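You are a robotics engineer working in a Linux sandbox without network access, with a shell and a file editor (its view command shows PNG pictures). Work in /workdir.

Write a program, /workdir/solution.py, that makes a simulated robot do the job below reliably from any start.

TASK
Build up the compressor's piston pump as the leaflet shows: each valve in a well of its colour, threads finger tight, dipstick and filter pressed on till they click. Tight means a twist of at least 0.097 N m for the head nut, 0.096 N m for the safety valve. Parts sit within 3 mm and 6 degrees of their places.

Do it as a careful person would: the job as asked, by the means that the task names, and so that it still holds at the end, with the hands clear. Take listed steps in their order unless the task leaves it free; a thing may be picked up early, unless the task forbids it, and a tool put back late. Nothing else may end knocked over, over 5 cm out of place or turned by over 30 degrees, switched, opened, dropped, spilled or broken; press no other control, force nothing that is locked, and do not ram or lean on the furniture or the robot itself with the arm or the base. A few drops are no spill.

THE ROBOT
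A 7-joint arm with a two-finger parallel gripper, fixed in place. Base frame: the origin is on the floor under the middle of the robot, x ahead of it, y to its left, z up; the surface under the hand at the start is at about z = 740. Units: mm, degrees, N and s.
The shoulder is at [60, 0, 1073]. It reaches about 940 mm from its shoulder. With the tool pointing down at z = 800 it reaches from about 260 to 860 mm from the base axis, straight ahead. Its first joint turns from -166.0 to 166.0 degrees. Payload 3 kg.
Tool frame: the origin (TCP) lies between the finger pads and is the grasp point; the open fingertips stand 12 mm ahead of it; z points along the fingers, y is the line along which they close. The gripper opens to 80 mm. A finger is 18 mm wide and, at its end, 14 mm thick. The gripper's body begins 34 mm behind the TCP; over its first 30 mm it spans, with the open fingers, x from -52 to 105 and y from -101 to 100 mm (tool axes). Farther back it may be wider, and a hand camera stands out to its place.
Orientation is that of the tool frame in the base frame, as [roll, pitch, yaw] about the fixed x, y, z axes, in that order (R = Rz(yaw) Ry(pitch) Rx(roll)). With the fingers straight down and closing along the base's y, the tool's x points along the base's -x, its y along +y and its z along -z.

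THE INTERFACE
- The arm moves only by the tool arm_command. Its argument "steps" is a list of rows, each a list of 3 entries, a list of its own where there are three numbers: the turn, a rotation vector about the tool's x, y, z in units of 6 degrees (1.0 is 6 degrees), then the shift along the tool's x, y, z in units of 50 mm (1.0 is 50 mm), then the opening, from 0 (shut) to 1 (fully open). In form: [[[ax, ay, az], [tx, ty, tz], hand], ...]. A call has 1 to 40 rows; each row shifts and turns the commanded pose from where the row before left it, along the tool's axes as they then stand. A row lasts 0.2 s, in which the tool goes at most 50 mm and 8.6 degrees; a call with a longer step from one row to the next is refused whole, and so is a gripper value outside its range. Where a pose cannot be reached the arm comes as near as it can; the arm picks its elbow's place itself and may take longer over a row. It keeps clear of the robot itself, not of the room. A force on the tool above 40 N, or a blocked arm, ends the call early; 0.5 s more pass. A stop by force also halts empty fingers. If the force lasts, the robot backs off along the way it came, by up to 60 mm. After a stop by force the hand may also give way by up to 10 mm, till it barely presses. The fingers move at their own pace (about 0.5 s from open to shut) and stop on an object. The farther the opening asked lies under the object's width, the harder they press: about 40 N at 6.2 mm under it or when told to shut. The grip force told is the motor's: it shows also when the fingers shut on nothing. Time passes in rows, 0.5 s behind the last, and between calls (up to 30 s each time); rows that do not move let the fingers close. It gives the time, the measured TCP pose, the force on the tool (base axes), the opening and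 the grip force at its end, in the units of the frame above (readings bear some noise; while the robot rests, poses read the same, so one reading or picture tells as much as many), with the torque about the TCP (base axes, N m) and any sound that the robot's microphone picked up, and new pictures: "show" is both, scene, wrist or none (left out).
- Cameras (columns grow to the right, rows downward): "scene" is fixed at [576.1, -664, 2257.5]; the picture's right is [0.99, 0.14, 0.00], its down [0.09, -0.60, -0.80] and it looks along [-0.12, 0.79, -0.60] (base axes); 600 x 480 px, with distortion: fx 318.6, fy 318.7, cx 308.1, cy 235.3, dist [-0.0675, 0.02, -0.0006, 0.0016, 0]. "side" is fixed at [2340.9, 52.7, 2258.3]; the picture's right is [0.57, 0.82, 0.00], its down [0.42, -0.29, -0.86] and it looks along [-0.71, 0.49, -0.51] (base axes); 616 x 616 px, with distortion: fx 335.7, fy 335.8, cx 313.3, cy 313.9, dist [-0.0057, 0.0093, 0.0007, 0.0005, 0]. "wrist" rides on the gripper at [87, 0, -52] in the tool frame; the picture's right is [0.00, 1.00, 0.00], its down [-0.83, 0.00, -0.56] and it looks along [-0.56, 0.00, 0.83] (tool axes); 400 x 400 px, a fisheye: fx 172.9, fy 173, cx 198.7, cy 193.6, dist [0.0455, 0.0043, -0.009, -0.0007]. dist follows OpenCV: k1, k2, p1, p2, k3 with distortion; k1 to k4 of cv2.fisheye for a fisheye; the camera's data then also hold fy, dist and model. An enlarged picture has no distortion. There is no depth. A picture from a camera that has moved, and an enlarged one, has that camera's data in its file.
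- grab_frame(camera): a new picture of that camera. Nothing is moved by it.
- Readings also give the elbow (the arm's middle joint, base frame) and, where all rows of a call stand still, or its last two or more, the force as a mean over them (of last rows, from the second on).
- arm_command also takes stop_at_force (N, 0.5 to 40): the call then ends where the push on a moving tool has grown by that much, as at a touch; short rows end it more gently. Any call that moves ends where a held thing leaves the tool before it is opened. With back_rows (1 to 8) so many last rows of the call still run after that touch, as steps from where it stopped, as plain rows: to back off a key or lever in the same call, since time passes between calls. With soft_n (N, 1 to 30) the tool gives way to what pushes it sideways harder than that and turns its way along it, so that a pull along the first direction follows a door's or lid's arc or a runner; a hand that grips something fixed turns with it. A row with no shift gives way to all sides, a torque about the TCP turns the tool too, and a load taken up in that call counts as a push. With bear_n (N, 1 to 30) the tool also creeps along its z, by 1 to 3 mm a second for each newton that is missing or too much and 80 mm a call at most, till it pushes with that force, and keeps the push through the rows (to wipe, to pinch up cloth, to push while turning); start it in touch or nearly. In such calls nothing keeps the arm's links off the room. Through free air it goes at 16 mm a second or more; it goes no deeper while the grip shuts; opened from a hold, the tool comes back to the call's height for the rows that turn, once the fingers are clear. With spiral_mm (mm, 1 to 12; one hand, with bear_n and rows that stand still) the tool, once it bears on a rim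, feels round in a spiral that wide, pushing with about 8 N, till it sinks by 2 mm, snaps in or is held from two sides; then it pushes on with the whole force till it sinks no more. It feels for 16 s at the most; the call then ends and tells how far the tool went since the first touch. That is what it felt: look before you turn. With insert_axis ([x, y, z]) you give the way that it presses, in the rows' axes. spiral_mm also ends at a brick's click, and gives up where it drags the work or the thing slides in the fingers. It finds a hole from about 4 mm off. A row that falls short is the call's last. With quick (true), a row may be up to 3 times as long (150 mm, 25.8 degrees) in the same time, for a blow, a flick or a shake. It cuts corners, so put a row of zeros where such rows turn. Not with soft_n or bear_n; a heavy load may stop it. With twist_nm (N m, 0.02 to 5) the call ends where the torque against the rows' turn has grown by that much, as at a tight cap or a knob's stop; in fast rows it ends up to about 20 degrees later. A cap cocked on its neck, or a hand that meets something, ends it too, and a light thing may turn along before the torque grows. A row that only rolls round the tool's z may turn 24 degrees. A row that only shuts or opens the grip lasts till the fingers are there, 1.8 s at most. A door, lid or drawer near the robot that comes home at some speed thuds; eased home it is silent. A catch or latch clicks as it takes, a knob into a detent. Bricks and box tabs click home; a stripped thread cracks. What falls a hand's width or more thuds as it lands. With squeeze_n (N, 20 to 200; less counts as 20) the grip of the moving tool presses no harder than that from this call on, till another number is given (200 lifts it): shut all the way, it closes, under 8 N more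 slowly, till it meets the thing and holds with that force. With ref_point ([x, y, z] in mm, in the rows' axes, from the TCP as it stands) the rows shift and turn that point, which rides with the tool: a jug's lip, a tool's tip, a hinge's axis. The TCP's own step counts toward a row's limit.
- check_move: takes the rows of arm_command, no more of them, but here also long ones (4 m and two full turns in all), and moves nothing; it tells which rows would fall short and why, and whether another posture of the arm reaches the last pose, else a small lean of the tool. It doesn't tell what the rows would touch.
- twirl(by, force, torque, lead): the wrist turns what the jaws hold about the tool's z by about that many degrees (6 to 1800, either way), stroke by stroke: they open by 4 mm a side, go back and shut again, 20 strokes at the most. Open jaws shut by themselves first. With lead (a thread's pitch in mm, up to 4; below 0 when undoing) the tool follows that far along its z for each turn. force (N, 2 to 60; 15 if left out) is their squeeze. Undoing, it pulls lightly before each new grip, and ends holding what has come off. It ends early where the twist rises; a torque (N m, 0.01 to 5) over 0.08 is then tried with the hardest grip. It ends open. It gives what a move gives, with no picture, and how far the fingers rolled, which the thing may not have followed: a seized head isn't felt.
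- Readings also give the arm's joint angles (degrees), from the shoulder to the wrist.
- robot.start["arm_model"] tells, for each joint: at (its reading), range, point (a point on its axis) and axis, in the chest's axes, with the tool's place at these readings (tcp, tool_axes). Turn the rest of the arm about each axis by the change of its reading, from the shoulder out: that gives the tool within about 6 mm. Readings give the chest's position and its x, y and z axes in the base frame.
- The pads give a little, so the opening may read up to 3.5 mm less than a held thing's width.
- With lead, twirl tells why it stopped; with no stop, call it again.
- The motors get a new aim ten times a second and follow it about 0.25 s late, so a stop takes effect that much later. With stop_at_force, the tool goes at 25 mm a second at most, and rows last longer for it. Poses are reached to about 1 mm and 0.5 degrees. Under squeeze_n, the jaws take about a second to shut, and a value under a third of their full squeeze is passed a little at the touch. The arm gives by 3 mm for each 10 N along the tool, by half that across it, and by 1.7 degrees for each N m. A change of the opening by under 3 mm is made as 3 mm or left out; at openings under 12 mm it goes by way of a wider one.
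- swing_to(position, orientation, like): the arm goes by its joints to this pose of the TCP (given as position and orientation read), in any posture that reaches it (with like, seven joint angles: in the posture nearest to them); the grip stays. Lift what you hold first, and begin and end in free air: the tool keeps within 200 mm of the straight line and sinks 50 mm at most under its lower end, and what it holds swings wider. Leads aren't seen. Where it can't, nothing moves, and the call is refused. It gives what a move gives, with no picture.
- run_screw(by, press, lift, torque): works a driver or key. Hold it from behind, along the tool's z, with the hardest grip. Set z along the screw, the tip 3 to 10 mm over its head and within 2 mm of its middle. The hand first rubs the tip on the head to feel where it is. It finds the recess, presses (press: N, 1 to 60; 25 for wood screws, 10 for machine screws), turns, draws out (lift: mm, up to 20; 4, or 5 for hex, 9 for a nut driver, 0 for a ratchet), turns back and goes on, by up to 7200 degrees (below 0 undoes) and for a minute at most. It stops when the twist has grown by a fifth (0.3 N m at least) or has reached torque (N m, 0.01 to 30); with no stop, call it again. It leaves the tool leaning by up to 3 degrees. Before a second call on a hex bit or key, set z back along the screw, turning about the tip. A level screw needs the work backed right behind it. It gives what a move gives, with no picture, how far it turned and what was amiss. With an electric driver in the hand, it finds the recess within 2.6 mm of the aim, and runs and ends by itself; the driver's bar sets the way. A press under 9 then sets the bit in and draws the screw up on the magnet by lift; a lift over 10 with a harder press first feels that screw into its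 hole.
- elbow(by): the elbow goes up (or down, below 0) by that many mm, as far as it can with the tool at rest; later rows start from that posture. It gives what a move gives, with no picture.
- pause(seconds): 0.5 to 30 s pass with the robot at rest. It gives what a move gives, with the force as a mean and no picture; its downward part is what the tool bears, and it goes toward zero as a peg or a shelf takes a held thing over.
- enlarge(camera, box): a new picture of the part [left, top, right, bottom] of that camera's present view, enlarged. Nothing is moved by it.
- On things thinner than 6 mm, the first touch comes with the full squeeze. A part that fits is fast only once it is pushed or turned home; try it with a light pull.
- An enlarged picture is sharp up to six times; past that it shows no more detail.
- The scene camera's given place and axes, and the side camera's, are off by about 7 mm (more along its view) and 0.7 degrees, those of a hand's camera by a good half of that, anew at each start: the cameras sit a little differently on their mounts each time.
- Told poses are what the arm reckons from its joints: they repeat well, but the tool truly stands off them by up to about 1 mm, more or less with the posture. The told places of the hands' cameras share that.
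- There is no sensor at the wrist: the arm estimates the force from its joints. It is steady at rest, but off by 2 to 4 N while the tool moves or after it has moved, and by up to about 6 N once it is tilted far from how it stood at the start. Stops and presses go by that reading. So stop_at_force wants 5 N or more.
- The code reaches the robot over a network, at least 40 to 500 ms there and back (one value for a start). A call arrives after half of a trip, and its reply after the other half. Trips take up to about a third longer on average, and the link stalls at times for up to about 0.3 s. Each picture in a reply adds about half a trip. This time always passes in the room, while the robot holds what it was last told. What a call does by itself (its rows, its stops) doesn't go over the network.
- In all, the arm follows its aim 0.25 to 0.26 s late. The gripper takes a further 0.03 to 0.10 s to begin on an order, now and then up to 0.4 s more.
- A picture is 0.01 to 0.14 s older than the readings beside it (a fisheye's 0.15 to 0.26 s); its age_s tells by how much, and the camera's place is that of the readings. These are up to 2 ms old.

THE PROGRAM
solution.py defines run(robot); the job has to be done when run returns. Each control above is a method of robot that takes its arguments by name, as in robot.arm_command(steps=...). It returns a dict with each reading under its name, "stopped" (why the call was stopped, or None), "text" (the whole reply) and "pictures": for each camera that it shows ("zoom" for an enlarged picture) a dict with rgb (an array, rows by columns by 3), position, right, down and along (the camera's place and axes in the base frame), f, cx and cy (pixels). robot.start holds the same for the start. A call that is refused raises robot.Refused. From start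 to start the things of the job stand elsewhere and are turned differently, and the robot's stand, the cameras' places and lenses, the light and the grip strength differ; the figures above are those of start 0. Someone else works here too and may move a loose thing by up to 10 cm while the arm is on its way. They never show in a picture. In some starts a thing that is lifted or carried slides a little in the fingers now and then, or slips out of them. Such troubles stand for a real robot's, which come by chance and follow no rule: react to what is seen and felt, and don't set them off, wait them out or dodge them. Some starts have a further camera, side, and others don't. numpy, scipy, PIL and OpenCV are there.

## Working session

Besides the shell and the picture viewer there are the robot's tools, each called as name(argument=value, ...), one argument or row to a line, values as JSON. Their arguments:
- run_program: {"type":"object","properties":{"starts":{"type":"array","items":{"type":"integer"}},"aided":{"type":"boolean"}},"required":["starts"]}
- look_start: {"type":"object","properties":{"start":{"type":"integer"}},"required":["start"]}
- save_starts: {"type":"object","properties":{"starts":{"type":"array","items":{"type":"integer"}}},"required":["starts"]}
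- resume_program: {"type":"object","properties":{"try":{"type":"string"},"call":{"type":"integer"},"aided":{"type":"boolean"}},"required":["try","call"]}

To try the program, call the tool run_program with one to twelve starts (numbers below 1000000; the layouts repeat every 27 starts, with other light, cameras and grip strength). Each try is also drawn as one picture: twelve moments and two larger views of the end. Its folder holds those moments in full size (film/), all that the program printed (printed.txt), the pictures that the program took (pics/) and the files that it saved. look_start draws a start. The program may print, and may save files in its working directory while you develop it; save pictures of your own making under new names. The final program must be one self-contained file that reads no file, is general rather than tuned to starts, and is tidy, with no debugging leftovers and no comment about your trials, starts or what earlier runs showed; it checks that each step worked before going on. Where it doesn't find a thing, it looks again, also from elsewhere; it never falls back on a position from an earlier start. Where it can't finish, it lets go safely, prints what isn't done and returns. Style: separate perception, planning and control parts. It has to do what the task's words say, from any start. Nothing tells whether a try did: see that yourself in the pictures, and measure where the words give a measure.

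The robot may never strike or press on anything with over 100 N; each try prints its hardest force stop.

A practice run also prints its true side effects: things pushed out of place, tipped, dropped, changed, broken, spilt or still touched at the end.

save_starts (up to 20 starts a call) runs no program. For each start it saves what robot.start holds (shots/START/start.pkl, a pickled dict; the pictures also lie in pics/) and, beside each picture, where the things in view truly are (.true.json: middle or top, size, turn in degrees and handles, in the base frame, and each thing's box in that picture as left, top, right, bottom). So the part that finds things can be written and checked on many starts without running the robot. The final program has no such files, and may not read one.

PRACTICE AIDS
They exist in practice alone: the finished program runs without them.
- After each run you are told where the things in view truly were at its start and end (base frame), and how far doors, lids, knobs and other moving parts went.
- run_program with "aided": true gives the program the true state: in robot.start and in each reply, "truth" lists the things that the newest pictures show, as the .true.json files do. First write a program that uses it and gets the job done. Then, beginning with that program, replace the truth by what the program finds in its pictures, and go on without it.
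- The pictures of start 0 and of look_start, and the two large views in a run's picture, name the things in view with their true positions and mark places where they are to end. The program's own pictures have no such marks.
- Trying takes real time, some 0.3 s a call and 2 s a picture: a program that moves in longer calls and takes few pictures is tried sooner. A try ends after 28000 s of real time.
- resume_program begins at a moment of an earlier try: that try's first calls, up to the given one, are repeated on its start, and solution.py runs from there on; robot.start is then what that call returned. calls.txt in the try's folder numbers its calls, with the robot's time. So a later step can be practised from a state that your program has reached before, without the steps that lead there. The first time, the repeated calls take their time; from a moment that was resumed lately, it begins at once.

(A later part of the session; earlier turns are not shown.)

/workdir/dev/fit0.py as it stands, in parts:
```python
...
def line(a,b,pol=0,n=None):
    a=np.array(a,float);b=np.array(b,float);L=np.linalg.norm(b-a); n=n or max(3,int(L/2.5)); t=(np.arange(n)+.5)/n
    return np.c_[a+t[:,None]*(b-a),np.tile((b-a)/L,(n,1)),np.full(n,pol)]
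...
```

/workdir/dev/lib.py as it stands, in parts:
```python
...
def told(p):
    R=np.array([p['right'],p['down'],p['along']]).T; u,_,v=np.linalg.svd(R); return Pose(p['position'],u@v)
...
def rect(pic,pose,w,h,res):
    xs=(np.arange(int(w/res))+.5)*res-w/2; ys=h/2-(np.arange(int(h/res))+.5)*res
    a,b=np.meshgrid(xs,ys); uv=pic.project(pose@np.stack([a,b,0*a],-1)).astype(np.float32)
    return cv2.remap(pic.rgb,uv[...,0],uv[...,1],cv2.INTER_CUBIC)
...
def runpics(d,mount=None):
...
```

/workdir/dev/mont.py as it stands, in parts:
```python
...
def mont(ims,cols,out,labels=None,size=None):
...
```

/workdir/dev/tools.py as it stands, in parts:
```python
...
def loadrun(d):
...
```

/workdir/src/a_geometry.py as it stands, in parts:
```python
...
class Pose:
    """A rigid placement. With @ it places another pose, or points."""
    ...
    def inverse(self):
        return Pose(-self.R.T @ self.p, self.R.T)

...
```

```bash
cd /workdir && cat src/e_planning.py src/f_control.py
```

```text
# ======================================================================================
# Planning
# ======================================================================================

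ALOFT = 1035.0  # the tool travels at this height, over everything on the bench,
ALOFT_RADIUS = 700.0  # and no farther than this from the shoulder
EASY_TWIST = 45.0  # the middle of the wrist's range, as a twist against the arm's bearing


def radius_of(point):
    return np.hypot(*(point - SHOULDER)[:2])


def polar_pose(angle, radius, height, twist=0.0, lean=0.0):
    """A tool pose as seen from the shoulder. A lean above zero points the fingers outward."""
    position = SHOULDER * (1, 1, 0) + radius * heading(angle) + height * Z
    return Pose(position, turn(angle * Z) @ turn(-lean * Y) @ fingers_down(twist))


def twist_of(tool):
    """How far the hand is turned about its fingers, against the arm's bearing."""
    upright = turn(swing(tool.R[:, 2], -Z)) @ tool.R
    return wrap(bearing(-upright[:, 0]) - bearing(tool.p - SHOULDER) - EASY_TWIST) + EASY_TWIST


class Kinematics:
    """The arm's chain of joints, and its postures with the elbow up."""

    MARGIN = 6.0
    LEAST_BEND = 32.0  # an elbow that is straighter than this follows badly

    def __init__(self, start):
        model = start["arm_model"]
        chest = Pose(start["chest position"], np.array(start["chest axes"]).T)
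        self.zero, self.range = np.array(model["at"]), np.array(model["range"], float)
        self.range += (self.MARGIN, -self.MARGIN)
        self.range[3, 0] = self.LEAST_BEND
        self.points, self.axes = chest @ model["point"], np.array(model["axis"]) @ chest.R.T
        self.tool = chest @ Pose(model["tcp"], np.array(model["tool_axes"]).T)

    def chain(self, angles):
        """The joints' points and axes, and the tool's pose, at these angles."""
        moved, points, axes = Pose(), [], []
        for point, axis, change in zip(self.points, self.axes, np.radians(angles - self.zero)):
            points.append(moved @ point)
            axes.append(moved.R @ axis)
            rotation = cv2.Rodrigues(axis * change)[0]
            moved = moved @ Pose(point - rotation @ point, rotation)
        return np.array(points), np.array(axes), moved @ self.tool

    def posture(self, tool):
        """The joint angles for a tool pose, or None where it is out of easy reach."""
        angles = np.array([bearing(tool.p - SHOULDER), 20, 0, 100, 0, 60, -twist_of(tool)])
        free = [0, 1, 3, 4, 5, 6]
        for _ in range(25):
            points, axes, reached = self.chain(angles)
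            miss = np.r_[(tool.p - reached.p) / 300, cv2.Rodrigues(tool.R @ reached.R.T)[0][:, 0]]
            if np.abs(miss).max() < 1e-3:
                within = (angles >= self.range[:, 0]) & (angles <= self.range[:, 1])
                return angles if within.all() else None
            slopes = np.c_[np.cross(axes, reached.p - points) / 300, axes][free]
            step = np.degrees(np.linalg.solve(slopes @ slopes.T + 1e-4 * np.eye(6), slopes @ miss))
            angles[free] += step / max(1.0, np.abs(step).max() / 20)
        return None

    def wrist_skin(self, angles):
        """Points all over the wrist and the forearm."""
        points, axes, _ = self.chain(angles)
        along = axes[4] * np.sign(axes[4] @ (points[3] - points[5]))
        return Pose(points[5], np.c_[along, np.cross(axes[5], along), axes[5]]) @ WRIST_SKIN

    def ascent(self, tool):
        """The way from a pose up to where the arm may swing, and the posture there, or None."""
        straight = (tool.shifted(max(0.0, z - tool.p[2]) * Z) for z in (970, 930, 890))
        clear = next((pose for pose in straight if self.posture(pose) is not None), None)
        inward = -heading(bearing(tool.p - SHOULDER))
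        for shift in (0, 40, -40, 80, -80, -120, 130, -170) if clear else ():
            shift += max(0.0, radius_of(tool.p) - ALOFT_RADIUS)
            above = tool.shifted(shift * inward + max(0.0, ALOFT - tool.p[2]) * Z)
            angles = self.posture(above)
            if angles is not None:
                return clear, above, angles
        return None


@dataclass(eq=False)
class Grasp:
    """The tool's pose in a part's frame, the part's width there, and what speaks against it."""
    pose: Pose
    width: float
    cost: float = 0.0
    floor: float = 1.5  # the fingertips stay this far over the bench

    def at(self, part, level):
        """The tool's pose for a part with this pose."""
        tool = part @ self.pose
        tips = tool @ dots((-9, 9), (-self.width / 2 - 20, self.width / 2 + 20), FINGERTIP)
        return tool.shifted(max(0.0, level + self.floor - tips[:, 2].min()) * Z)

    @property
    def opening(self):
        return self.width + 12


def grasps(height, width, leans=(0,), azimuths=(0,), shifts=(0,), rolls=(0,), floors=(1.5,), best=0):
    """All grasps with these leans, shifts and rolls, each either way; best is the best lean."""
    def both(values):
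        return sorted({sign * value for value in values for sign in (1, -1)})
    return [Grasp(Pose((shift, 0, height), fingers_down(azimuth) @ turn(lean * Y) @ turn(roll * X)),
                  width, abs(abs(lean) - best) / 2.5 + abs(shift) / 6 + 2 * abs(roll) + floor, floor)
            for lean in both(leans) for azimuth in azimuths for shift in both(shifts)
            for roll in both(rolls) for floor in floors]


def slab_grasps(height, leans, **options):
    return grasps(height, 56, leans, azimuths=(0, 180), **options)


@dataclass(eq=False)
class Step:
    """One part and how it is fitted. Heights count from its seat."""
    kind: Kind
    seat: tuple  # in the pump's frame
    entry: float  # the height at which the part may first touch
    rest: float  # the height to which it is lowered
    fitting: list  # the grasps with which it can be fitted
    spare: list  # further grasps with which it can be moved to a better place
    squeeze: float = 40.0
    gap: float = 5.0  # how far each finger opens when it lets go
    finish: str = "lay"  # or "press" or "screw"


STEEP = (10, 20, 30, 40)


def leaflet_steps():
    """The leaflet's steps in their order. The valves' kinds are read off the fitted plate."""
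    def spare_slab(height):
        return slab_grasps(height, (0, 12, 24, 34, 44), shifts=(0, 18, 36), rolls=(0, 4))
    return [
        Step(COPPER_KIND, (0, 0, 0), STUD_TOP, 9.5, slab_grasps(3, (0, 12)), [], squeeze=20),
        Step(DIPSTICK_KIND, OIL_HOLE, 36, 1.5, grasps(22, 14, (45, 55, 65, 75, 90), best=45),
             grasps(20, 14, (50, 70, 90, 110, 130), floors=(1.5, 8), best=90), 200, finish="press"),
        Step(PLATE_KIND, (0, 0, 1.5), STUD_TOP - 1.5, 0, slab_grasps(14, (0, 12)), spare_slab(10)),
        *[Step(VALVE_KINDS["blue" if y > 0 else "red"], (x, y, 5.5), 6, 0, grasps(19.5, 17),
               grasps(12, 19, (0, *STEEP)), gap=2) for x, y in WELLS],
        Step(MINT_KIND, (0, 0, 11.5), STUD_TOP - 11.5, 10, slab_grasps(3, (0, 12)), [], squeeze=20),
        Step(HEAD_KIND, (0, 0, 13), STUD_TOP - 13, 0, slab_grasps(25, (0,)) + slab_grasps(27, (12,)),
             spare_slab(27), squeeze=200),
        *[Step(NUT_KIND, (x, y, 39), STUD_TOP - 39, 8.2, grasps(13.5, 13), grasps(10, 13, STEEP),
               gap=2.75, finish="screw") for x, y in STUDS],
        Step(SAFETY_KIND, (BOSS, 0, 44), 8.2, 3.6, grasps(24, 17, (0, 8, 16, 24), floors=(41.5,)), [],
             gap=3, finish="screw"),
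        Step(BASE_KIND, (SPIGOT, 0, 55), 12.2, 1.5, grasps(23.5, 19), grasps(10, 49, (0, *STEEP)),
             squeeze=200, finish="press"),
        Step(ELEMENT_KIND, (SPIGOT, 0, 60.3), 12.7, 0, grasps(22, 36), grasps(15, 36, STEEP), squeeze=20),
        Step(COVER_KIND, (SPIGOT, 0, 60.3), 22, 1.5, grasps(20, 50), grasps(17, 50, STEEP),
             squeeze=200, finish="press")]


@dataclass
class Plan:
    """A part is taken, as if it had the pose source, and brought to the pose target."""
    grasp: Grasp
    source: Pose
    target: Pose


def alike(pose, period):
    """The poses in which a thing with this period is the same as in this one."""
    return [pose @ Pose.level((0, 0, 0), yaw) for yaw in np.arange(0, 360, period or 15)]


def best_of(rated):
    """Of pairs of a rating (or None) and a choice, the one that is rated best, or two Nones."""
    return max((pair for pair in rated if pair[0] is not None), key=lambda pair: pair[0],
               default=(None, None))


class Planner:
    """Chooses poses of the hand that are in reach and clear of everything in the scene."""

    def __init__(self, kinematics, scene):
        self.kinematics, self.scene = kinematics, scene

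    def rate(self, tool, opening, part=None, least=2.0):
        """How good a pose of the hand is, or None where it will not do."""
        points = tool @ hand_skin(opening)
        if points[:, 2].min() < self.scene.level + 1:
            return None
        room = self.scene.room(points, 12, part)
        angles = self.kinematics.posture(tool) if room >= least else None
        if angles is None or self.kinematics.ascent(tool) is None:
            return None
        points = self.kinematics.wrist_skin(angles)
        wrist_room = min(self.scene.room(points, 24, part), points[:, 2].min() - self.scene.level)
        if wrist_room < 3:
            return None
        room = min(room, wrist_room / 2)
        return 6 * np.sqrt(room) - (abs(twist_of(tool) - EASY_TWIST) / 90) ** 3

    def taking(self, part, grasp):
        """The best of the poses that a part may be said to have, for this grasp."""
        def rate(pose):
            tool = grasp.at(pose, self.scene.level)
            too_high = np.linalg.norm(tool.p - (pose @ grasp.pose).p) > 6 + grasp.floor
            if too_high or part.room(tool @ hand_skin(grasp.opening), 2) < 0.5:
                return None
            return self.rate(tool, grasp.opening, part)
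        period = 180 if part.kind.resting.tilt > 1 else part.kind.period
        return best_of((rate(pose), pose) for pose in alike(part.pose, period))

    def seating(self, step, seat, grasp, in_part):
        """The best of the poses that a part may have in its seat, with the tool so placed on it."""
        def rate(pose, turns=(0,)):
            ratings = [self.rate((pose @ Pose.level(height * Z, -angle) @ in_part),
                                 grasp.width + 2 * step.gap, least=0.2) for angle in turns]
            return None if None in ratings else min(ratings)
        is_screwed = step.finish == "screw"
        height = 0 if is_screwed else step.rest
        poses = alike(seat, 360 if step.kind.period == 360 else 6 if step.gap < 3 else 15)
        if is_screwed and Pose(axes=in_part.R @ fingers_down(0).T).tilt < 1:
            return best_of((rate(pose, (0, 20, 40, 60)), pose) for pose in poses)
        return best_of((rate(pose), pose) for pose in poses)

    def fitting(self, part, step, seat):
        """The best plan to take a part from where it is straight to its seat, or None."""
        rated = []
        for grasp in step.fitting:
            taken, source = self.taking(part, grasp)
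            if taken is not None:
                in_part = source.inverse() @ grasp.at(source, self.scene.level)
                seated, target = self.seating(step, seat, grasp, in_part)
                if seated is not None:
                    rated.append((taken + seated - grasp.cost, Plan(grasp, source, target)))
        return best_of(rated)[1]

    def bare_spots(self, part):
        """Empty places on the bench, in easy reach, with the roomiest first."""
        size = np.abs([part.shape.low, part.shape.high])[:, :2].max() if part.kind is not DIPSTICK_KIND else 40
        spots = [polar_pose(angle, radius, self.scene.level).p
                 for angle in range(-60, 121, 4) for radius in range(400, 701, 30)]
        rated = [(self.scene.room((spot + 5 * Z)[None], size + 70, part) - size, spot)
                 for spot in spots if self.scene.is_bare(spot, size + 20)]
        rated.sort(key=lambda pair: np.linalg.norm(pair[1] - part.pose.p) / 20 - pair[0])
        return [spot for room, spot in rated if room > 25]

    def moving(self, part, step, seat):
        """A plan to move a part to a place from which it can be fitted, or None."""
        rated = []
        for grasp in sorted(step.fitting + step.spare, key=lambda grasp: grasp.cost):
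            if rated and max(pair[0] for pair in rated) > 21 - grasp.cost:
                break
            taken, source = self.taking(part, grasp)
            if taken is not None:
                rated.append((taken - grasp.cost, Plan(grasp, source, source)))
        plan = best_of(rated)[1]
        if plan is None or not step.spare:
            return None
        for spot in self.bare_spots(part)[:30:3]:
            position = np.r_[spot[:2], self.scene.level + part.kind.resting.p[2]]
            targets = [Pose(position, turn(yaw * Z) @ plan.source.R) for yaw in range(0, 360, 30)]
            rated = [(self.rate(plan.grasp.at(target, self.scene.level), plan.grasp.opening, part), target)
                     for target in targets]
            for _, target in sorted((pair for pair in rated if pair[0] is not None), key=lambda pair: -pair[0]):
                if self.fitting(Thing(part.shape, target, part.kind), step, seat):
                    return Plan(plan.grasp, plan.source, target)
        return None

    def viewpoint(self, target, mount, twist=0.0):
        """A pose, high up, from which the hand camera looks down on a point of the bench."""
        rated = []
        for azimuth in bearing(target - SHOULDER) + np.arange(-90, 181, 45):
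            for lean in (34, 24, 12, 0, -12):
                axes = fingers_down(azimuth) @ turn(lean * Y)
                along, offset = axes @ mount.R[:, 2], axes @ mount.p
                distance = max(390, (ALOFT + offset[2] - target[2]) / -along[2])
                tool = Pose(target - distance * along - offset, axes)
                if radius_of(tool.p) <= ALOFT_RADIUS:
                    rated.append((lean - abs(wrap(twist_of(tool) - twist)) / 12, tool))
        rated.sort(key=lambda pair: -pair[0])
        return next((tool for _, tool in rated if self.rate(tool, FULL_OPENING, least=10)), None)


# ======================================================================================
# Control
# ======================================================================================

class Trouble(Exception):
    """A step did not go as planned."""


def rows_through(start, poses, opening, step=40.0, degrees=8.0):
    """The rows of arm_command that take the tool straight from one pose to the next."""
    rows = []
    for goal in poses:
        rotation = turn_vector(start.R.T @ goal.R)
        count = max(1, int(np.ceil(max(np.linalg.norm(goal.p - start.p) / step,
                                       np.linalg.norm(rotation) / degrees))))
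        for k in range(count):
            shift = (start.R @ turn(rotation * k / count)).T @ (goal.p - start.p) / count
            rows.append([(rotation / count / 6).tolist(), (shift / 50).tolist(),
                         float(opening / FULL_OPENING)])
        start = goal
    return rows


class Arm:
    """Moves the tool and the fingers, and keeps the latest readings."""

    def __init__(self, robot):
        self.robot, self.kinematics = robot, Kinematics(robot.start)
        self.sounds = ""
        self.read(robot.start)
        self.aim = self.pose
        self.opening_aim = FULL_OPENING

    def read(self, reply):
        self.reply = reply
        axes = Rotation.from_euler("xyz", reply["orientation"], degrees=True).as_matrix()
        self.pose = Pose(reply["position"], axes)
        self.opening = reply["opening"]
        self.force = np.array(reply["ft_force"])
        self.sounds += str(reply.get("heard") or "")

    def follow(self, poses, step=40.0, degrees=8.0, rest=0, **options):
        """Goes through these poses. Returns why it was stopped, or None."""
        poses = [*poses] + [poses[-1]] * rest
        rows = rows_through(self.aim, poses, self.opening_aim, step, degrees)
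        for first in range(0, len(rows), 40):
            self.read(self.robot.arm_command(steps=rows[first:first + 40], show="none", **options))
            if self.reply["stopped"]:
                self.aim = self.pose
                return self.reply["stopped"]
        self.aim = poses[-1]
        return None

    def move(self, *poses, **options):
        """Goes through these poses in free air."""
        stopped = self.follow(poses, rest=2, **options)
        miss, twist = np.linalg.norm(self.pose.p - self.aim.p), self.pose.angle_to(self.aim)
        if miss > 2.5 or twist > 1.5:
            self.aim = self.pose
        if stopped or miss > 12 or twist > 5:
            raise Trouble(f"the arm did not get through: {stopped or 'it fell short'}")

    def rise(self):
        if self.pose.p[2] < ALOFT - 20:
            way = self.kinematics.ascent(self.aim)
            self.move(*(way[:2] if way else [self.aim.shifted((ALOFT - self.aim.p[2]) * Z)]))

    def swing_to(self, goal, angles):
        orientation = Rotation.from_matrix(goal.R).as_euler("xyz", degrees=True)
        self.read(self.robot.swing_to(position=goal.p.tolist(), orientation=orientation.tolist(),
                                      like=angles.tolist()))
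        self.aim = self.pose
        if self.reply["stopped"]:
            raise Trouble(f"the arm did not get through: {self.reply['stopped']}")

    def travel(self, goal):
        """Goes up, across and down again, and arrives with the elbow up."""
        way = self.kinematics.ascent(goal)
        if way is None:
            raise Trouble("a pose is out of reach")
        clear, above, angles = way
        self.rise()
        try:
            self.swing_to(above, angles)
        except self.robot.Refused:
            for angle in np.linspace(bearing(self.pose.p - SHOULDER), angles[0], 4):
                via = polar_pose(angle, 520, ALOFT + 50, EASY_TWIST)
                self.swing_to(via, self.kinematics.posture(via))
            self.swing_to(above, angles)
        if np.linalg.norm(goal.p - above.p) > 1:
            self.move(clear, goal)

    def lag(self, pose):
        """What has to be added to an aim for the tool to be there, if it now has this pose."""
        return np.r_[self.aim.p - pose.p, turn_vector(self.aim.R @ pose.R.T)]

    def set_opening(self, width, squeeze=200):
        self.opening_aim = min(width, FULL_OPENING)
        self.follow([self.aim], rest=2, squeeze_n=squeeze)

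    def strokes(self, strokes, opening):
        """For each pair of poses: shuts at the first, rolls to the second, opens and rolls back."""
        rows = []
        for start, end in strokes:
            rows += rows_through(self.aim, [start], 0) + rows_through(start, [end, end], 0, degrees=21)
            self.aim = Pose(end.p, start.R)
            rows += rows_through(end, [end, self.aim, self.aim], opening, degrees=21)
        self.opening_aim = opening
        self.read(self.robot.arm_command(steps=rows, show="none"))
        if self.reply["stopped"]:
            self.aim = self.pose
            raise Trouble(f"a stroke did not get through: {self.reply['stopped']}")

    def holds(self, width):
        return self.opening_aim == 0 and abs(self.opening - width + 0.5) < 4


def offset(pose, lag):
    return Pose(pose.p + lag[:3], turn(lag[3:]) @ pose.R)


class Eye:
    """Takes pictures with the hand camera."""

    def __init__(self, robot, arm):
        self.robot, self.arm = robot, arm
        self.lens = robot.start["pictures"]["wrist"]
        self.told_mounts = [arm.pose.inverse() @ self.told_pose(self.lens)]
        self.mount = self.told_mounts[0]

    @staticmethod
    def told_pose(data):
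        axes = np.array([data["right"], data["down"], data["along"]]).T
        return Pose(data["position"], Rotation.from_matrix(axes).as_matrix())

    def look(self, points, margin=6.0):
        """An enlarged picture of these points, with a margin in pixels of the plain picture."""
        rays = (self.arm.pose @ self.mount).inverse() @ np.atleast_2d(points)
        angle = np.arctan2(np.linalg.norm(rays[:, :2], axis=1), rays[:, 2])
        angle = angle * (1 + sum(k * angle ** (2 * n + 2) for n, k in enumerate(self.lens["dist"])))
        centre = np.array([self.lens["cx"], self.lens["cy"]])
        pixels = np.clip(self.lens["f"] * angle[:, None] * unit(rays[:, :2]), -140, 140) + centre
        half = np.clip(np.ptp(pixels, axis=0).max() / 2 + margin, 28, 110)
        middle = np.clip((pixels.min(0) + pixels.max(0)) / 2, centre - 150 + half, centre + 150 - half)
        return self.zoom(np.r_[middle - half, middle + half])

    def zoom(self, box):
        data = self.robot.enlarge(camera="wrist", box=[float(b) for b in box])["pictures"]["zoom"]
        told = self.told_pose(data)
        if len(self.told_mounts) < 12:
            self.told_mounts.append(self.arm.pose.inverse() @ told)
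        axes = Rotation.from_matrix([mount.R for mount in self.told_mounts]).mean().as_matrix()
        told_mount = Pose(np.mean([mount.p for mount in self.told_mounts], axis=0), axes)
        opening = self.arm.opening if self.arm.opening < FULL_OPENING - 1 else FULL_OPENING - 0.1
        return Picture(data, told @ told_mount.inverse(), self.mount, opening)
```

```bash
cd /workdir && cat src/g_scout.py src/h_hand.py src/i_job.py; cat dev/lib.py dev/w.py dev/s3.py
```

```text
class Scout:
    """Takes the hand camera where it has to look, and keeps the scene up to date."""

    WIDE = (99, 90, 299, 290)
    FINGERS = (105, 170, 295, 340)
    ROUND_THE_PUMP = [(-390, -110), (-390, 130), (-130, 150), (-130, -140),
                      (130, -140), (130, 150), (390, 130), (390, -110)]
    FARTHER_OUT = [(600, 0), (260, 0), (0, 120), (0, -120), (-260, 0), (-600, 0)]

    def __init__(self, arm, eye, scene, planner):
        self.arm, self.eye, self.scene, self.planner = arm, eye, scene, planner

    def overlook(self, target, twist=0.0):
        """A wide picture of the bench round a point, or None where the arm cannot get one."""
        tool = self.planner.viewpoint(np.r_[target[:2], self.scene.level], self.eye.mount, twist)
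        if tool is None:
            return None
        self.arm.rise()
        if self.arm.opening_aim < FULL_OPENING:
            self.arm.set_opening(FULL_OPENING)
        self.arm.travel(tool)
        return self.eye.zoom(self.WIDE)

    def find_pump(self):
        """Finds the pump, and with it the bench's height and how the camera sits on the hand."""
        middle = bearing(self.arm.pose.p - SHOULDER) / 2
        pictures = []
        for angle in sorted(range(-60, 121, 30), key=lambda angle: abs(angle - middle)):
            target = polar_pose(angle, 550, 0).p
            for least in (0.2, 0.55):
                picture = self.overlook(target)
                if picture is None:
                    break
                if least < 0.5:
                    self.eye.mount = rough_mount(self.eye.zoom(self.FINGERS))[0]
                    picture.camera = picture.tool @ self.eye.mount
                pictures.append(picture)
                self.scene.colour = bench_colour(pictures)
                sightings = Paints(picture, self.scene.colour).spot(PUMP_KIND, self.scene.level)
                if not sightings or sightings[0][0] < least:
                    break
                target = sightings[0][1].p
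            else:
                if self.measure_pump(locate(Body(PUMP, sightings[0][1]), [picture], (6, 6, 3, 0, 0, 3))[0]):
                    return
        raise Trouble("the pump was not found")

    def measure_pump(self, pose):
        fingers = [self.eye.look(self.arm.pose @ (dots((-9, 9), (40 * side, 54 * side), 3) + z * Z), 4)
                   for side in (1, -1) for z in [np.array([[-9], [9], [9], [-9]])]]
        pictures = []
        for azimuth in bearing(pose.p - SHOULDER) + np.array([-50, 20, 90, 160]):
            self.arm.travel(Pose(pose.p + 175 * Z + 35 * heading(azimuth), fingers_down(azimuth)))
            outline = np.vstack([dots((-70, 70), (-30, 30), 0), dots((-70, 70), (-30, 30), 50), OIL_HOLE])
            pictures.append(self.eye.look(pose @ outline))
        pose = locate(Body(PUMP, pose), pictures, (4, 4, 5, 0, 0, 2))[0]
        mount, pose, agreement = calibrate(self.eye.mount, pose, fingers, pictures)
        if agreement[:len(pictures)].mean() < 0.5:
            return False
        self.eye.mount, self.scene.level = mount, pose.p[2] - DECK_HEIGHT
        self.scene.pump = Body(PUMP, pose)
        self.scene.fixtures.append(self.scene.pump)
        return True

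    def confirm(self, kind, pose):
        """Looks closely at what seems to be a thing of this kind. Returns the thing or None."""
        thing = Thing(kind.shape, pose, kind)
        if kind in (LEAFLET_KIND, BLOCK_KIND):
            return thing
        picture = self.eye.look(thing.corners(), 14)
        guesses = [seen for score, seen in Paints(picture, self.scene.colour).spot(kind, self.scene.level)
                   if score > 0.5 and np.linalg.norm(seen.p - pose.p) < 25][:1]
        if kind.period == 360:
            guesses = [guess for seen in guesses for guess in alike(seen, 180)]
        fits = [Thing(kind.shape, guess, kind).measure(picture, 3, 30 if kind.period == 60 else 5,
                                                       self.scene.bodies()) for guess in guesses]
        thing.pose, agreement = max(fits, key=lambda fit: fit[1], default=(pose, 0))
        return thing if agreement > 0.4 else None

    def examine(self, target, twist=0.0):
        """Looks over the bench round a point for the things whose places are not known."""
        picture = self.overlook(target, twist)
        if picture is None:
            return
        view = Paints(picture, self.scene.colour)
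        self.scene.views.append(view)
        for kind in filter(self.scene.lacks, BENCH_KINDS):
            least = 0.8 if kind in (LEAFLET_KIND, BLOCK_KIND) else 0.6
            for score, pose in view.spot(kind, self.scene.level):
                if score > least and self.scene.lacks(kind) and not self.scene.explains(pose, picture):
                    thing = self.confirm(kind, pose)
                    if thing:
                        self.scene.add(thing)

    def search(self, kinds, near=()):
        """Looks near these points, then all over the bench, till nothing of these kinds lacks."""
        spots = [self.scene.pump.pose @ (x, y, 0) for x, y in self.ROUND_THE_PUMP + self.FARTHER_OUT]
        looks = [(point, twist) for point in near for twist in (0, 135)]
        looks += [(spot, 0) for spot in spots] + [(spot, 135) for spot in spots[:8]]
        for target, twist in looks:
            if not any(map(self.scene.lacks, kinds)):
                return
            self.examine(target, twist)


class Lost(Trouble):
    """A part is not where it was thought to be."""


class Hand:
    """Takes parts, and lays, presses or screws them into their seats."""

    TRIES = [(0, 0), (0, 0), (0.7, 0), (-0.7, 0), (0, 0.7), (0, -0.7)]
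    PITCH = 1.25
    HARDEST_PUSH = 31.0

    def __init__(self, arm, eye, scene, planner):
        self.arm, self.eye, self.scene, self.planner = arm, eye, scene, planner
        self.part = self.grasp = self.held = None

    def take(self, part, plan, squeeze):
        """Looks at a part from close by, grips it and lifts it."""
        arm, grasp, level = self.arm, plan.grasp, self.scene.level
        part.pose, arm.opening_aim = plan.source, grasp.opening
        arm.travel(grasp.at(part.pose, level).shifted(48 * Z))
        picture = self.eye.look(part.corners(), 12)
        pose, agreement = part.measure(picture, 4, 6, self.scene.bodies(part))
        if agreement < 0.45:
            raise Lost(f"the {part.kind.name} is not where it was")
        part.pose, tool = pose, grasp.at(pose, level)
        if self.planner.rate(tool, grasp.opening, part, least=0.8) is None:
            raise Trouble(f"the {part.kind.name} has to be taken another way")
        aim = offset(tool, 0.7 * arm.lag(picture.tool))
        arm.move(aim.shifted(28 * Z))
        if arm.follow([aim], step=4, rest=2, stop_at_force=10) and arm.pose.p[2] > tool.p[2] + 2.5:
            raise Lost(f"something is in the way of the {part.kind.name}")
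        arm.set_opening(0, squeeze)
        self.part, self.grasp, self.held = part, grasp, tool.inverse() @ pose
        if not arm.holds(grasp.width):
            raise Lost(f"the fingers did not get the {part.kind.name}")
        arm.move(arm.aim.shifted(30 * Z), step=10)

    def look_at_held(self, reach):
        """Measures how the part sits between the fingers. Returns the tool's pose."""
        if not self.arm.holds(self.grasp.width):
            raise Lost(f"the {self.part.kind.name} slipped out")
        picture = self.eye.look(Body(self.part.shape, self.arm.pose @ self.held).corners(), 8)
        guess = Body(self.part.shape, picture.tool @ self.held)
        for reach in (reach, 2.5):
            spread = np.array([3 * reach, 0.5, 5 * reach, 1, 5 * reach, 1])
            pose, agreement = locate(guess, [picture], spread, self.scene.bodies(self.part), picture.tool)
            if agreement > 0.5:
                self.held = picture.tool.inverse() @ pose
                return picture.tool
        raise Trouble(f"the {self.part.kind.name} cannot be made out between the fingers")

    def line_up(self, target, entry):
        """Brings the held part just over its entry. Returns the aim that takes it to the target."""
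        lags = []
        for height, reach in ((24, 1.0), (12, 0.4), (4, 0.4)):
            aim = offset(target @ self.held.inverse(), np.mean(lags or [np.zeros(6)], axis=0))
            self.arm.follow([aim.shifted((entry + height) * Z)], step=5, rest=2, stop_at_force=12)
            lags.append(self.arm.lag(self.look_at_held(reach)))
        return offset(target @ self.held.inverse(), np.mean(lags, axis=0))

    def height_over(self, target):
        return (self.arm.pose @ self.held).p[2] - target.p[2]

    def insert(self, target, entry, rest):
        """Lowers the held part into its seat, and tries again a little aside where it catches."""
        arm = self.arm
        arm.travel((target @ self.held.inverse()).shifted((entry + 45) * Z))
        for x, y in self.TRIES:
            aim = self.line_up(target.shifted((x, y, 0)), entry)
            arm.sounds = ""
            if not arm.follow([aim.shifted(max(rest, entry - 4) * Z)], step=1, rest=1, stop_at_force=8):
                arm.follow([aim.shifted(rest * Z)], step=2.5 if entry > 20 else 1, rest=2, stop_at_force=8)
            self.look_at_held(0.6)
            if self.height_over(target) < rest + 2:
                return
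            arm.move(arm.aim.shifted((entry + 30 - self.height_over(target)) * Z), step=8)
        raise Trouble(f"the {self.part.kind.name} does not go into its seat")

    def let_go(self, gap):
        self.arm.set_opening(self.grasp.width + 2 * gap)
        self.part = None
        self.arm.move(self.arm.aim.shifted(55 * Z), step=12)

    def set_down(self, target):
        """Puts the held part on the bench, or back on what held it."""
        part = self.part
        self.arm.travel((target @ self.held.inverse()).shifted(55 * Z))
        self.arm.follow([self.line_up(target, 9)], step=2, rest=2, stop_at_force=8)
        part.pose = target
        self.let_go(6)

    def press(self):
        """Pushes down ever harder till something clicks. Returns whether it did."""
        arm, start = self.arm, self.arm.aim
        for depth in np.arange(1.5, 26, 1.5):
            if "snap" in arm.sounds or "click" in arm.sounds or arm.force[2] > self.HARDEST_PUSH:
                break
            if arm.follow([start.shifted(-depth * Z)]):
                break
        arm.follow([Pose(np.r_[start.p[:2], arm.pose.p[2]], start.R)], step=5, rest=2)
        return "snap" in arm.sounds or "click" in arm.sounds

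    def screw(self, step, target):
        """Turns the held part down its thread, a sixth of a turn at a stroke, and tightens it."""
        arm, grasp = self.arm, self.grasp
        first = target @ Pose(step.fitting[0].pose.p, fingers_down(0))
        lag = arm.lag(arm.pose) * (1, 1, 0, 1, 1, 0)
        strokes = int(6 * step.rest / self.PITCH)
        wide = grasp.width + 2 * step.gap

        def at(angle, stroke):
            height = max(0.0, step.rest - 0.5 - stroke * self.PITCH / 6)
            return offset(first.nudged([0, 0, -height, 0, 0, angle]), lag)

        if arm.aim.angle_to(first) < 6:
            pivot = Pose(target.p)
            arm.follow([pivot @ Pose.level(-0.4 * k * Z, -20 * k) @ pivot.inverse() @ arm.aim
                        for k in (1, 2, 3)], degrees=21, rest=1)
        arm.set_opening(wide, 20)
        self.part = None
        arm.follow([at(0, 0)], rest=2)
        for batch in range(0, strokes, 4):
            arm.strokes([(at(0, stroke), at(60, stroke + 1)) for stroke in range(batch, batch + 4)], wide)
        for round_ in range(4):
            arm.set_opening(0, (20, 200, 200, 200)[round_])
            for angle in range(10, 61, 10):
                arm.follow([at(angle, 99)], degrees=11, rest=3)
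                tag('scan', angle=angle)
            arm.set_opening(wide)
            tag('open')
            self.eye.look(Body(step.kind.shape, target).corners(), 8)
            arm.follow([at(0, 99)], degrees=21, rest=2)
        arm.move(arm.aim.shifted(55 * Z), step=12)


# ======================================================================================
# The job
# ======================================================================================

class Job:
    """Goes through the leaflet's steps, and checks each before the next."""

    ATTEMPTS = 7

    def __init__(self, robot):
        self.scene, self.arm = Scene(), Arm(robot)
        self.eye, self.planner = Eye(robot, self.arm), Planner(self.arm.kinematics, self.scene)
        self.scout = Scout(self.arm, self.eye, self.scene, self.planner)
        self.hand = Hand(self.arm, self.eye, self.scene, self.planner)
        self.steps = leaflet_steps()

    def run(self):
        self.scout.find_pump()
        self.scout.search(BENCH_KINDS)
        while self.steps:
            self.do(self.steps[0])
            self.steps.pop(0)

    def seat_of(self, step):
        """A step's seat in the base frame. The wells are where the plate has come to lie."""
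        plates = [part for part in self.scene.fitted if part.kind is PLATE_KIND]
        seat = self.scene.pump.pose @ Pose(step.seat)
        if step.kind.shape is VALVE:
            seat.p[:2] = (plates[0].pose @ step.seat)[:2]
        return seat

    def do(self, step):
        seat = self.seat_of(step)
        for _ in range(self.ATTEMPTS):
            if not self.scene.of_kind(step.kind):
                self.scout.search([step.kind])
            part, plan, is_direct = self.choose(step, seat)
            try:
                self.hand.take(part, plan, step.squeeze)
                if is_direct:
                    self.fit(step, part, plan.target)
                    return
                self.hand.set_down(plan.target)
            except Trouble as trouble:
                print(f"{step.kind.name}: {trouble}")
                self.recover(part, trouble)
        raise Trouble(f"the {step.kind.name} could not be fitted")

    def choose(self, step, seat):
        """A part for a step, a plan for it, and whether that takes it straight to its seat."""
        parts = sorted(self.scene.of_kind(step.kind), key=lambda part: abs(radius_of(part.pose.p) - 550))
        for planning in (self.planner.fitting, self.planner.moving):
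            for part in parts:
                plan = planning(part, step, seat)
                if plan:
                    return part, plan, planning == self.planner.fitting
        raise Trouble(f"no {step.kind.name} {'can be got at' if parts else 'was found'}")

    def fit(self, step, part, target):
        hand = self.hand
        hand.insert(target, step.entry, step.rest)
        if step.finish == "screw":
            hand.screw(step, target)
        else:
            if step.finish == "press":
                tag('press', clicked=hand.press())
            hand.let_go(step.gap)
        part.pose = target
        self.inspect(step, part)
        self.scene.loose.remove(part)
        self.scene.fitted.append(part)

    def inspect(self, step, part):
        """Measures where a part has come to sit."""
        pictures = [self.eye.look(part.corners(), 10)]
        if step.kind is PLATE_KIND:
            azimuth = bearing(-self.arm.aim.R[:, 0]) + 180
            self.arm.travel(Pose(part.pose.p + 80 * Z, fingers_down(azimuth))) if self.planner.rate(Pose(part.pose.p + 80 * Z, fingers_down(azimuth)), 70, part) else None
            pictures.append(self.eye.look(part.corners(), 10))
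        yaw = {360: 1, 60: 30, ROUND: 0}[step.kind.period]
        pose, agreement = locate(part, pictures, (1.5, 1.5, 5, 2, 2, yaw), self.scene.bodies(part))
        tag('inspect', off=np.r_[(part.pose.inverse() @ pose).p, pose.tilt], agreement=agreement)
        if step.kind is PLATE_KIND:
            part.pose = refine(part, pictures, (1.5, 1.5, 0, 0, 0, 1), self.scene.bodies(part))[0]

    def recover(self, part, trouble):
        """Gets the hand free after a step went wrong, and finds the part again."""
        arm, hand = self.arm, self.hand
        if hand.part and arm.holds(hand.grasp.width) and not isinstance(trouble, Lost):
            hand.set_down(part.pose)
            return
        here = arm.pose.p
        arm.set_opening(max(arm.opening + 10, arm.opening_aim))
        hand.part = None
        self.scene.forget(part)
        self.scout.search([part.kind, BLOCK_KIND], near=[part.pose.p, here])

    def stand_down(self):
        """Lets go of what the hand may hold, and leaves it high over the bench."""
        self.arm.rise()


def run(robot):
    job = Job(robot)
    try:
        job.run()
    except (Trouble, robot.Refused) as trouble:
        print(f"Stopped: {trouble}.")
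        print("Not done:", ", ".join(step.kind.name for step in job.steps))
    job.stand_down()
"offline helpers: the program's code plus old logs as Pictures"
import sys,glob,pickle
sys.path.insert(0,'/workdir/dev')
import tools
from tools import loadrun,mont,R_of
import numpy as np
np.set_printoptions(precision=2,suppress=True,linewidth=200)
tag=lambda *a,**k:None
for f in sorted(glob.glob('/workdir/src/*.py')): exec(compile(open(f).read(),f,'exec'))
_th=np.arctan2(.5626,.8267)
NOM=Pose([86.45,0,-52.7],np.array([[0,1,0],[-np.cos(_th),0,-np.sin(_th)],[-np.sin(_th),0,np.cos(_th)]]).T)
def told(p):
    R=np.array([p['right'],p['down'],p['along']]).T; u,_,v=np.linalg.svd(R); return Pose(p['position'],u@v)
def old(p,mount=NOM,opening=None,nom=NOM):
    q=Picture(p,told(p)@nom.inverse(),mount,p.get('opening',80) if opening is None else opening); q.tag=p.get('tag'); return q
def show(pic,bodies=(),k=2,others=(),col=(255,0,255)):
    im=cv2.resize(pic.rgb,None,fx=k,fy=k,interpolation=cv2.INTER_CUBIC)
    for b in bodies:
        s=Sight(pic,b,[o for o in list(bodies)+list(others) if o is not b])
        for u,v in pic.project(b.pose@s.edges[:,:3]):
            cv2.circle(im,(int(round((u+.5)*k-.5)),int(round((v+.5)*k-.5))),1,col,-1)
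    return im
def rect(pic,pose,w,h,res):
    xs=(np.arange(int(w/res))+.5)*res-w/2; ys=h/2-(np.arange(int(h/res))+.5)*res
    a,b=np.meshgrid(xs,ys); uv=pic.project(pose@np.stack([a,b,0*a],-1)).astype(np.float32)
    return cv2.remap(pic.rgb,uv[...,0],uv[...,1],cv2.INTER_CUBIC)
def fitshape(build,x0,pose,pics,spread=(9,9,0,0,0,0),others=(),fixed=(),reaches=(1.5,1,.7,.5,.5,.4),sag=.4):
    "build(**params)->Shape; fits params, pose and a small shift of each picture"
    names=[k for k in x0 if k not in fixed]; x={k:v+(0 if k in fixed else .00137*(i+1)**1.3) for i,(k,v) in enumerate(x0.items())}; free=np.flatnonzero(spread)
    sags=np.zeros((len(pics),3)); nf=len(free); nn=len(names)
    for reach in reaches:
        sh=build(**x); J=[];E=[]
        for n,p in enumerate(pics):
            ps=pose.shifted(sags[n])
            eye=ps.inverse()@p.camera.p; all_=sh.edges_from(eye); mask=p.shows(ps@all_[:,:3],[Body(sh,ps),*others])
            S=Sight(p,Body(sh,ps),others); pl=p.camera.inverse()@ps
            if len(S.edges)<5: continue
            S.search(pl,reach); e=S.errors(pl); cols=np.zeros((len(e),nf+nn+sags.size))
            for c,i in enumerate(free): cols[:,c]=(S.errors(pl.nudged(np.eye(6)[i]*1e-3))-e)/1e-3
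            for i in range(3): cols[:,nf+nn+3*n+i]=(S.errors(p.camera.inverse()@ps.shifted(np.eye(3)[i]*1e-3))-e)/1e-3
            for c,k in enumerate(names):
                for h in(1e-5,-1e-5):
                    ed=build(**{**x,k:x[k]+h}).edges_from(eye)
                    if len(ed)==len(mask): break
                S.edges=ed[mask]; cols[:,nf+c]=(S.errors(pl)-e)/h
            J.append(cols); E.append(e)
        J=np.vstack(J);E=np.concatenate(E); d=np.zeros(J.shape[1])
        pr=np.r_[np.full(nf+nn,.5),np.full(sags.size,9/sag**2)]; cur=np.r_[np.zeros(nf+nn),sags.ravel()]
        for _ in range(8):
            w=1/(1+((E+J@d)/max(.6,reach))**2); H=(J.T*w)@J+np.diag(pr); d=-np.linalg.solve(H,(J.T*w)@E+pr*cur)
        st=np.zeros(6); st[free]=d[:nf]; pose=pose.nudged(st); sags+=d[nf+nn:].reshape(-1,3)
        for k,v in zip(names,d[nf:]): x[k]+=v
    sd=np.sqrt(np.diag(np.linalg.inv(H)))[nf:]
    print('pose',pose.p,round(pose.yaw,2),'med',round(float(np.median(abs(E))),2),'sag',abs(sags).max(0),'\n   ',' '.join(f'{k}={x[k]:.2f}({s:.2f})' for k,s in zip(names,sd)))
    return build(**x),[pose.shifted(s) for s in sags]
def runpics(d,mount=None):
    "the run's enlarged pictures as Pictures, with tags"
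    log=loadrun(d if '/' in d else glob.glob(f'/workdir/runs/{d}*')[0]); out=[]
    for n,e in enumerate(log):
        if 'pic' in e:
            q=Picture(e['reply']['pictures']['zoom'],Pose(*e['pic']['tool']),mount or Pose(*e['pic']['mount']),min(e['pic']['opening'],79.9))
            q.tags=dict(e.get('tags',[])); q.n=n; q.truth=e['reply'].get('truth'); q.file=e['reply']['pictures']['zoom']['file']; out.append(q)
    return out,log
from lib import *
log=loadrun('/workdir/runs/027_start0'); K=Kinematics(log[0]['reply']); ims=[]
for e in log:
    if 'tags' not in e: continue
    d=e['reply']['pictures']['zoom']; ang=e['tags'][0][1]['angles']; pts,axes,tool=K.chain(ang); cam=told(d); k=700/d['rgb'].shape[0]; im=cv2.resize(d['rgb'],None,fx=k,fy=k,interpolation=cv2.INTER_CUBIC)
    def draw(P,c):
        q=cam.inverse()@P
        for u,v in (d['f']*q[:,:2]/q[:,2:]+[d['cx'],d['cy']]+.5)*k: cv2.circle(im,(int(u),int(v)),2,c,-1)
    x=unit(pts[3]-pts[5]); W=Pose(pts[5],np.c_[x,np.cross(axes[5],x),axes[5]])
    draw(W@circle(50,-45),(255,0,0)); draw(W@circle(50,125),(0,0,255)); draw(W@dots([0],[0],0),(255,0,255)); draw(tool@dots((-21,21),(-101,101),-34),(0,255,0)); draw(tool@dots([0],[0],0),(255,255,0)); ims.append(im)
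    print(axes[5],tool.inverse()@pts[5],ang)
mont(ims,4,'/workdir/view/a.png',size=480)
def run(robot):
    J=Job(robot); arm=J.arm; K=arm.kinematics; d=robot.start['pictures']['scene']; C=np.array(d['position'])
    def shot(pose,t):
        arm.travel(pose); q=np.array([d['right'],d['down'],d['along']])@(arm.pose@np.array([25,0,-55.])-d['position']); u=d['f']*q[:2]/q[2]+[d['cx'],d['cy']]
        robot.enlarge(camera='scene',box=[float(v) for v in np.r_[u-33,u+33]]); tag(t,tool=(arm.pose.p,arm.pose.R))
    p=np.array([500,-150,1400.]); v=unit(p-C)
    for name,ax in (('y',1),('x',0)):
      for sg in (1,-1):
        best=None
        for a in range(0,360,10):
            e=unit(np.cross(v,Z)); z=turn(a*v)@e; R=np.c_[np.cross(sg*v,z),sg*v,z] if ax else np.c_[sg*v,np.cross(z,sg*v),z]
            if K.posture(Pose(p,R)) is not None and (best is None or R[2,2]<best[2,2]): best=R
        if best is not None: shot(Pose(p,best),name)
    J.scout.find_pump(); P=J.scene.pump.pose
    for (x,y,z,az,lean) in ((-215,0,40,0,0),(-100,-130,60,90,-20),(0,-170,40,90,-20),(100,-130,60,90,-20),(-100,100,90,270,-10),(-110,-60,130,90,0)):
        tool=P@Pose((x,y,z),fingers_down(az)@turn(lean*Y))
        if J.planner.rate(tool,80) is None: print('skip',x,y); continue
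        arm.travel(tool); J.eye.zoom([94,60,304,270]); tag('side',pump=(P.p,P.R))
    arm.rise()
```

```bash
cd /workdir && cat > dev/w2.py <<'E'
from lib import *
log=loadrun(glob.glob('/workdir/runs/028*')[0]); ims=[]
for e in log:
    t=dict(e.get('tags',[]))
    for name in 'xy':
        if name in t:
            d=e['reply']['pictures']['zoom']; cam=told(d); tool=Pose(*t[name]['tool'])
            # rectify on the tool's plane
            class P: pass
            p=P(); p.rgb=d['rgb']; p.project=lambda q,cam=cam,d=d:(lambda c:d['f']*c[...,:2]/c[...,2:]+[d['cx'],d['cy']])(cam.inverse()@q)
            A=Pose((25,0,-60),np.c_[X,-Z,Y]) if name=='y' else Pose((0,0,-60),np.c_[Y,-Z,-X])
            im=rect(p,tool@A,260,260,1/3).copy()
            for k in range(-120,121,20):
                c=int((k+130)*3); cv2.line(im,(c,0),(c,8),(255,0,0),1); cv2.line(im,(0,c),(8,c),(255,0,0),1)
                cv2.putText(im,str(k+(25 if name=='y' else 0)),(c-10,20),0,.35,(255,0,0)); cv2.putText(im,str(k-60),(10,c+4),0,.35,(255,0,0))
            ims.append(im); print(name,d['rgb'].shape)
mont(ims,2,'/workdir/view/a.png',size=780)
pics,_=runpics('028')
mont([p.rgb for p in pics if 'side' in p.tags],3,'/workdir/view/b.png',size=600)
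E
cd dev && python w2.py
```

```text
y (479, 600, 3)
y (479, 600, 3)
x (479, 600, 3)
x (479, 600, 3)
```

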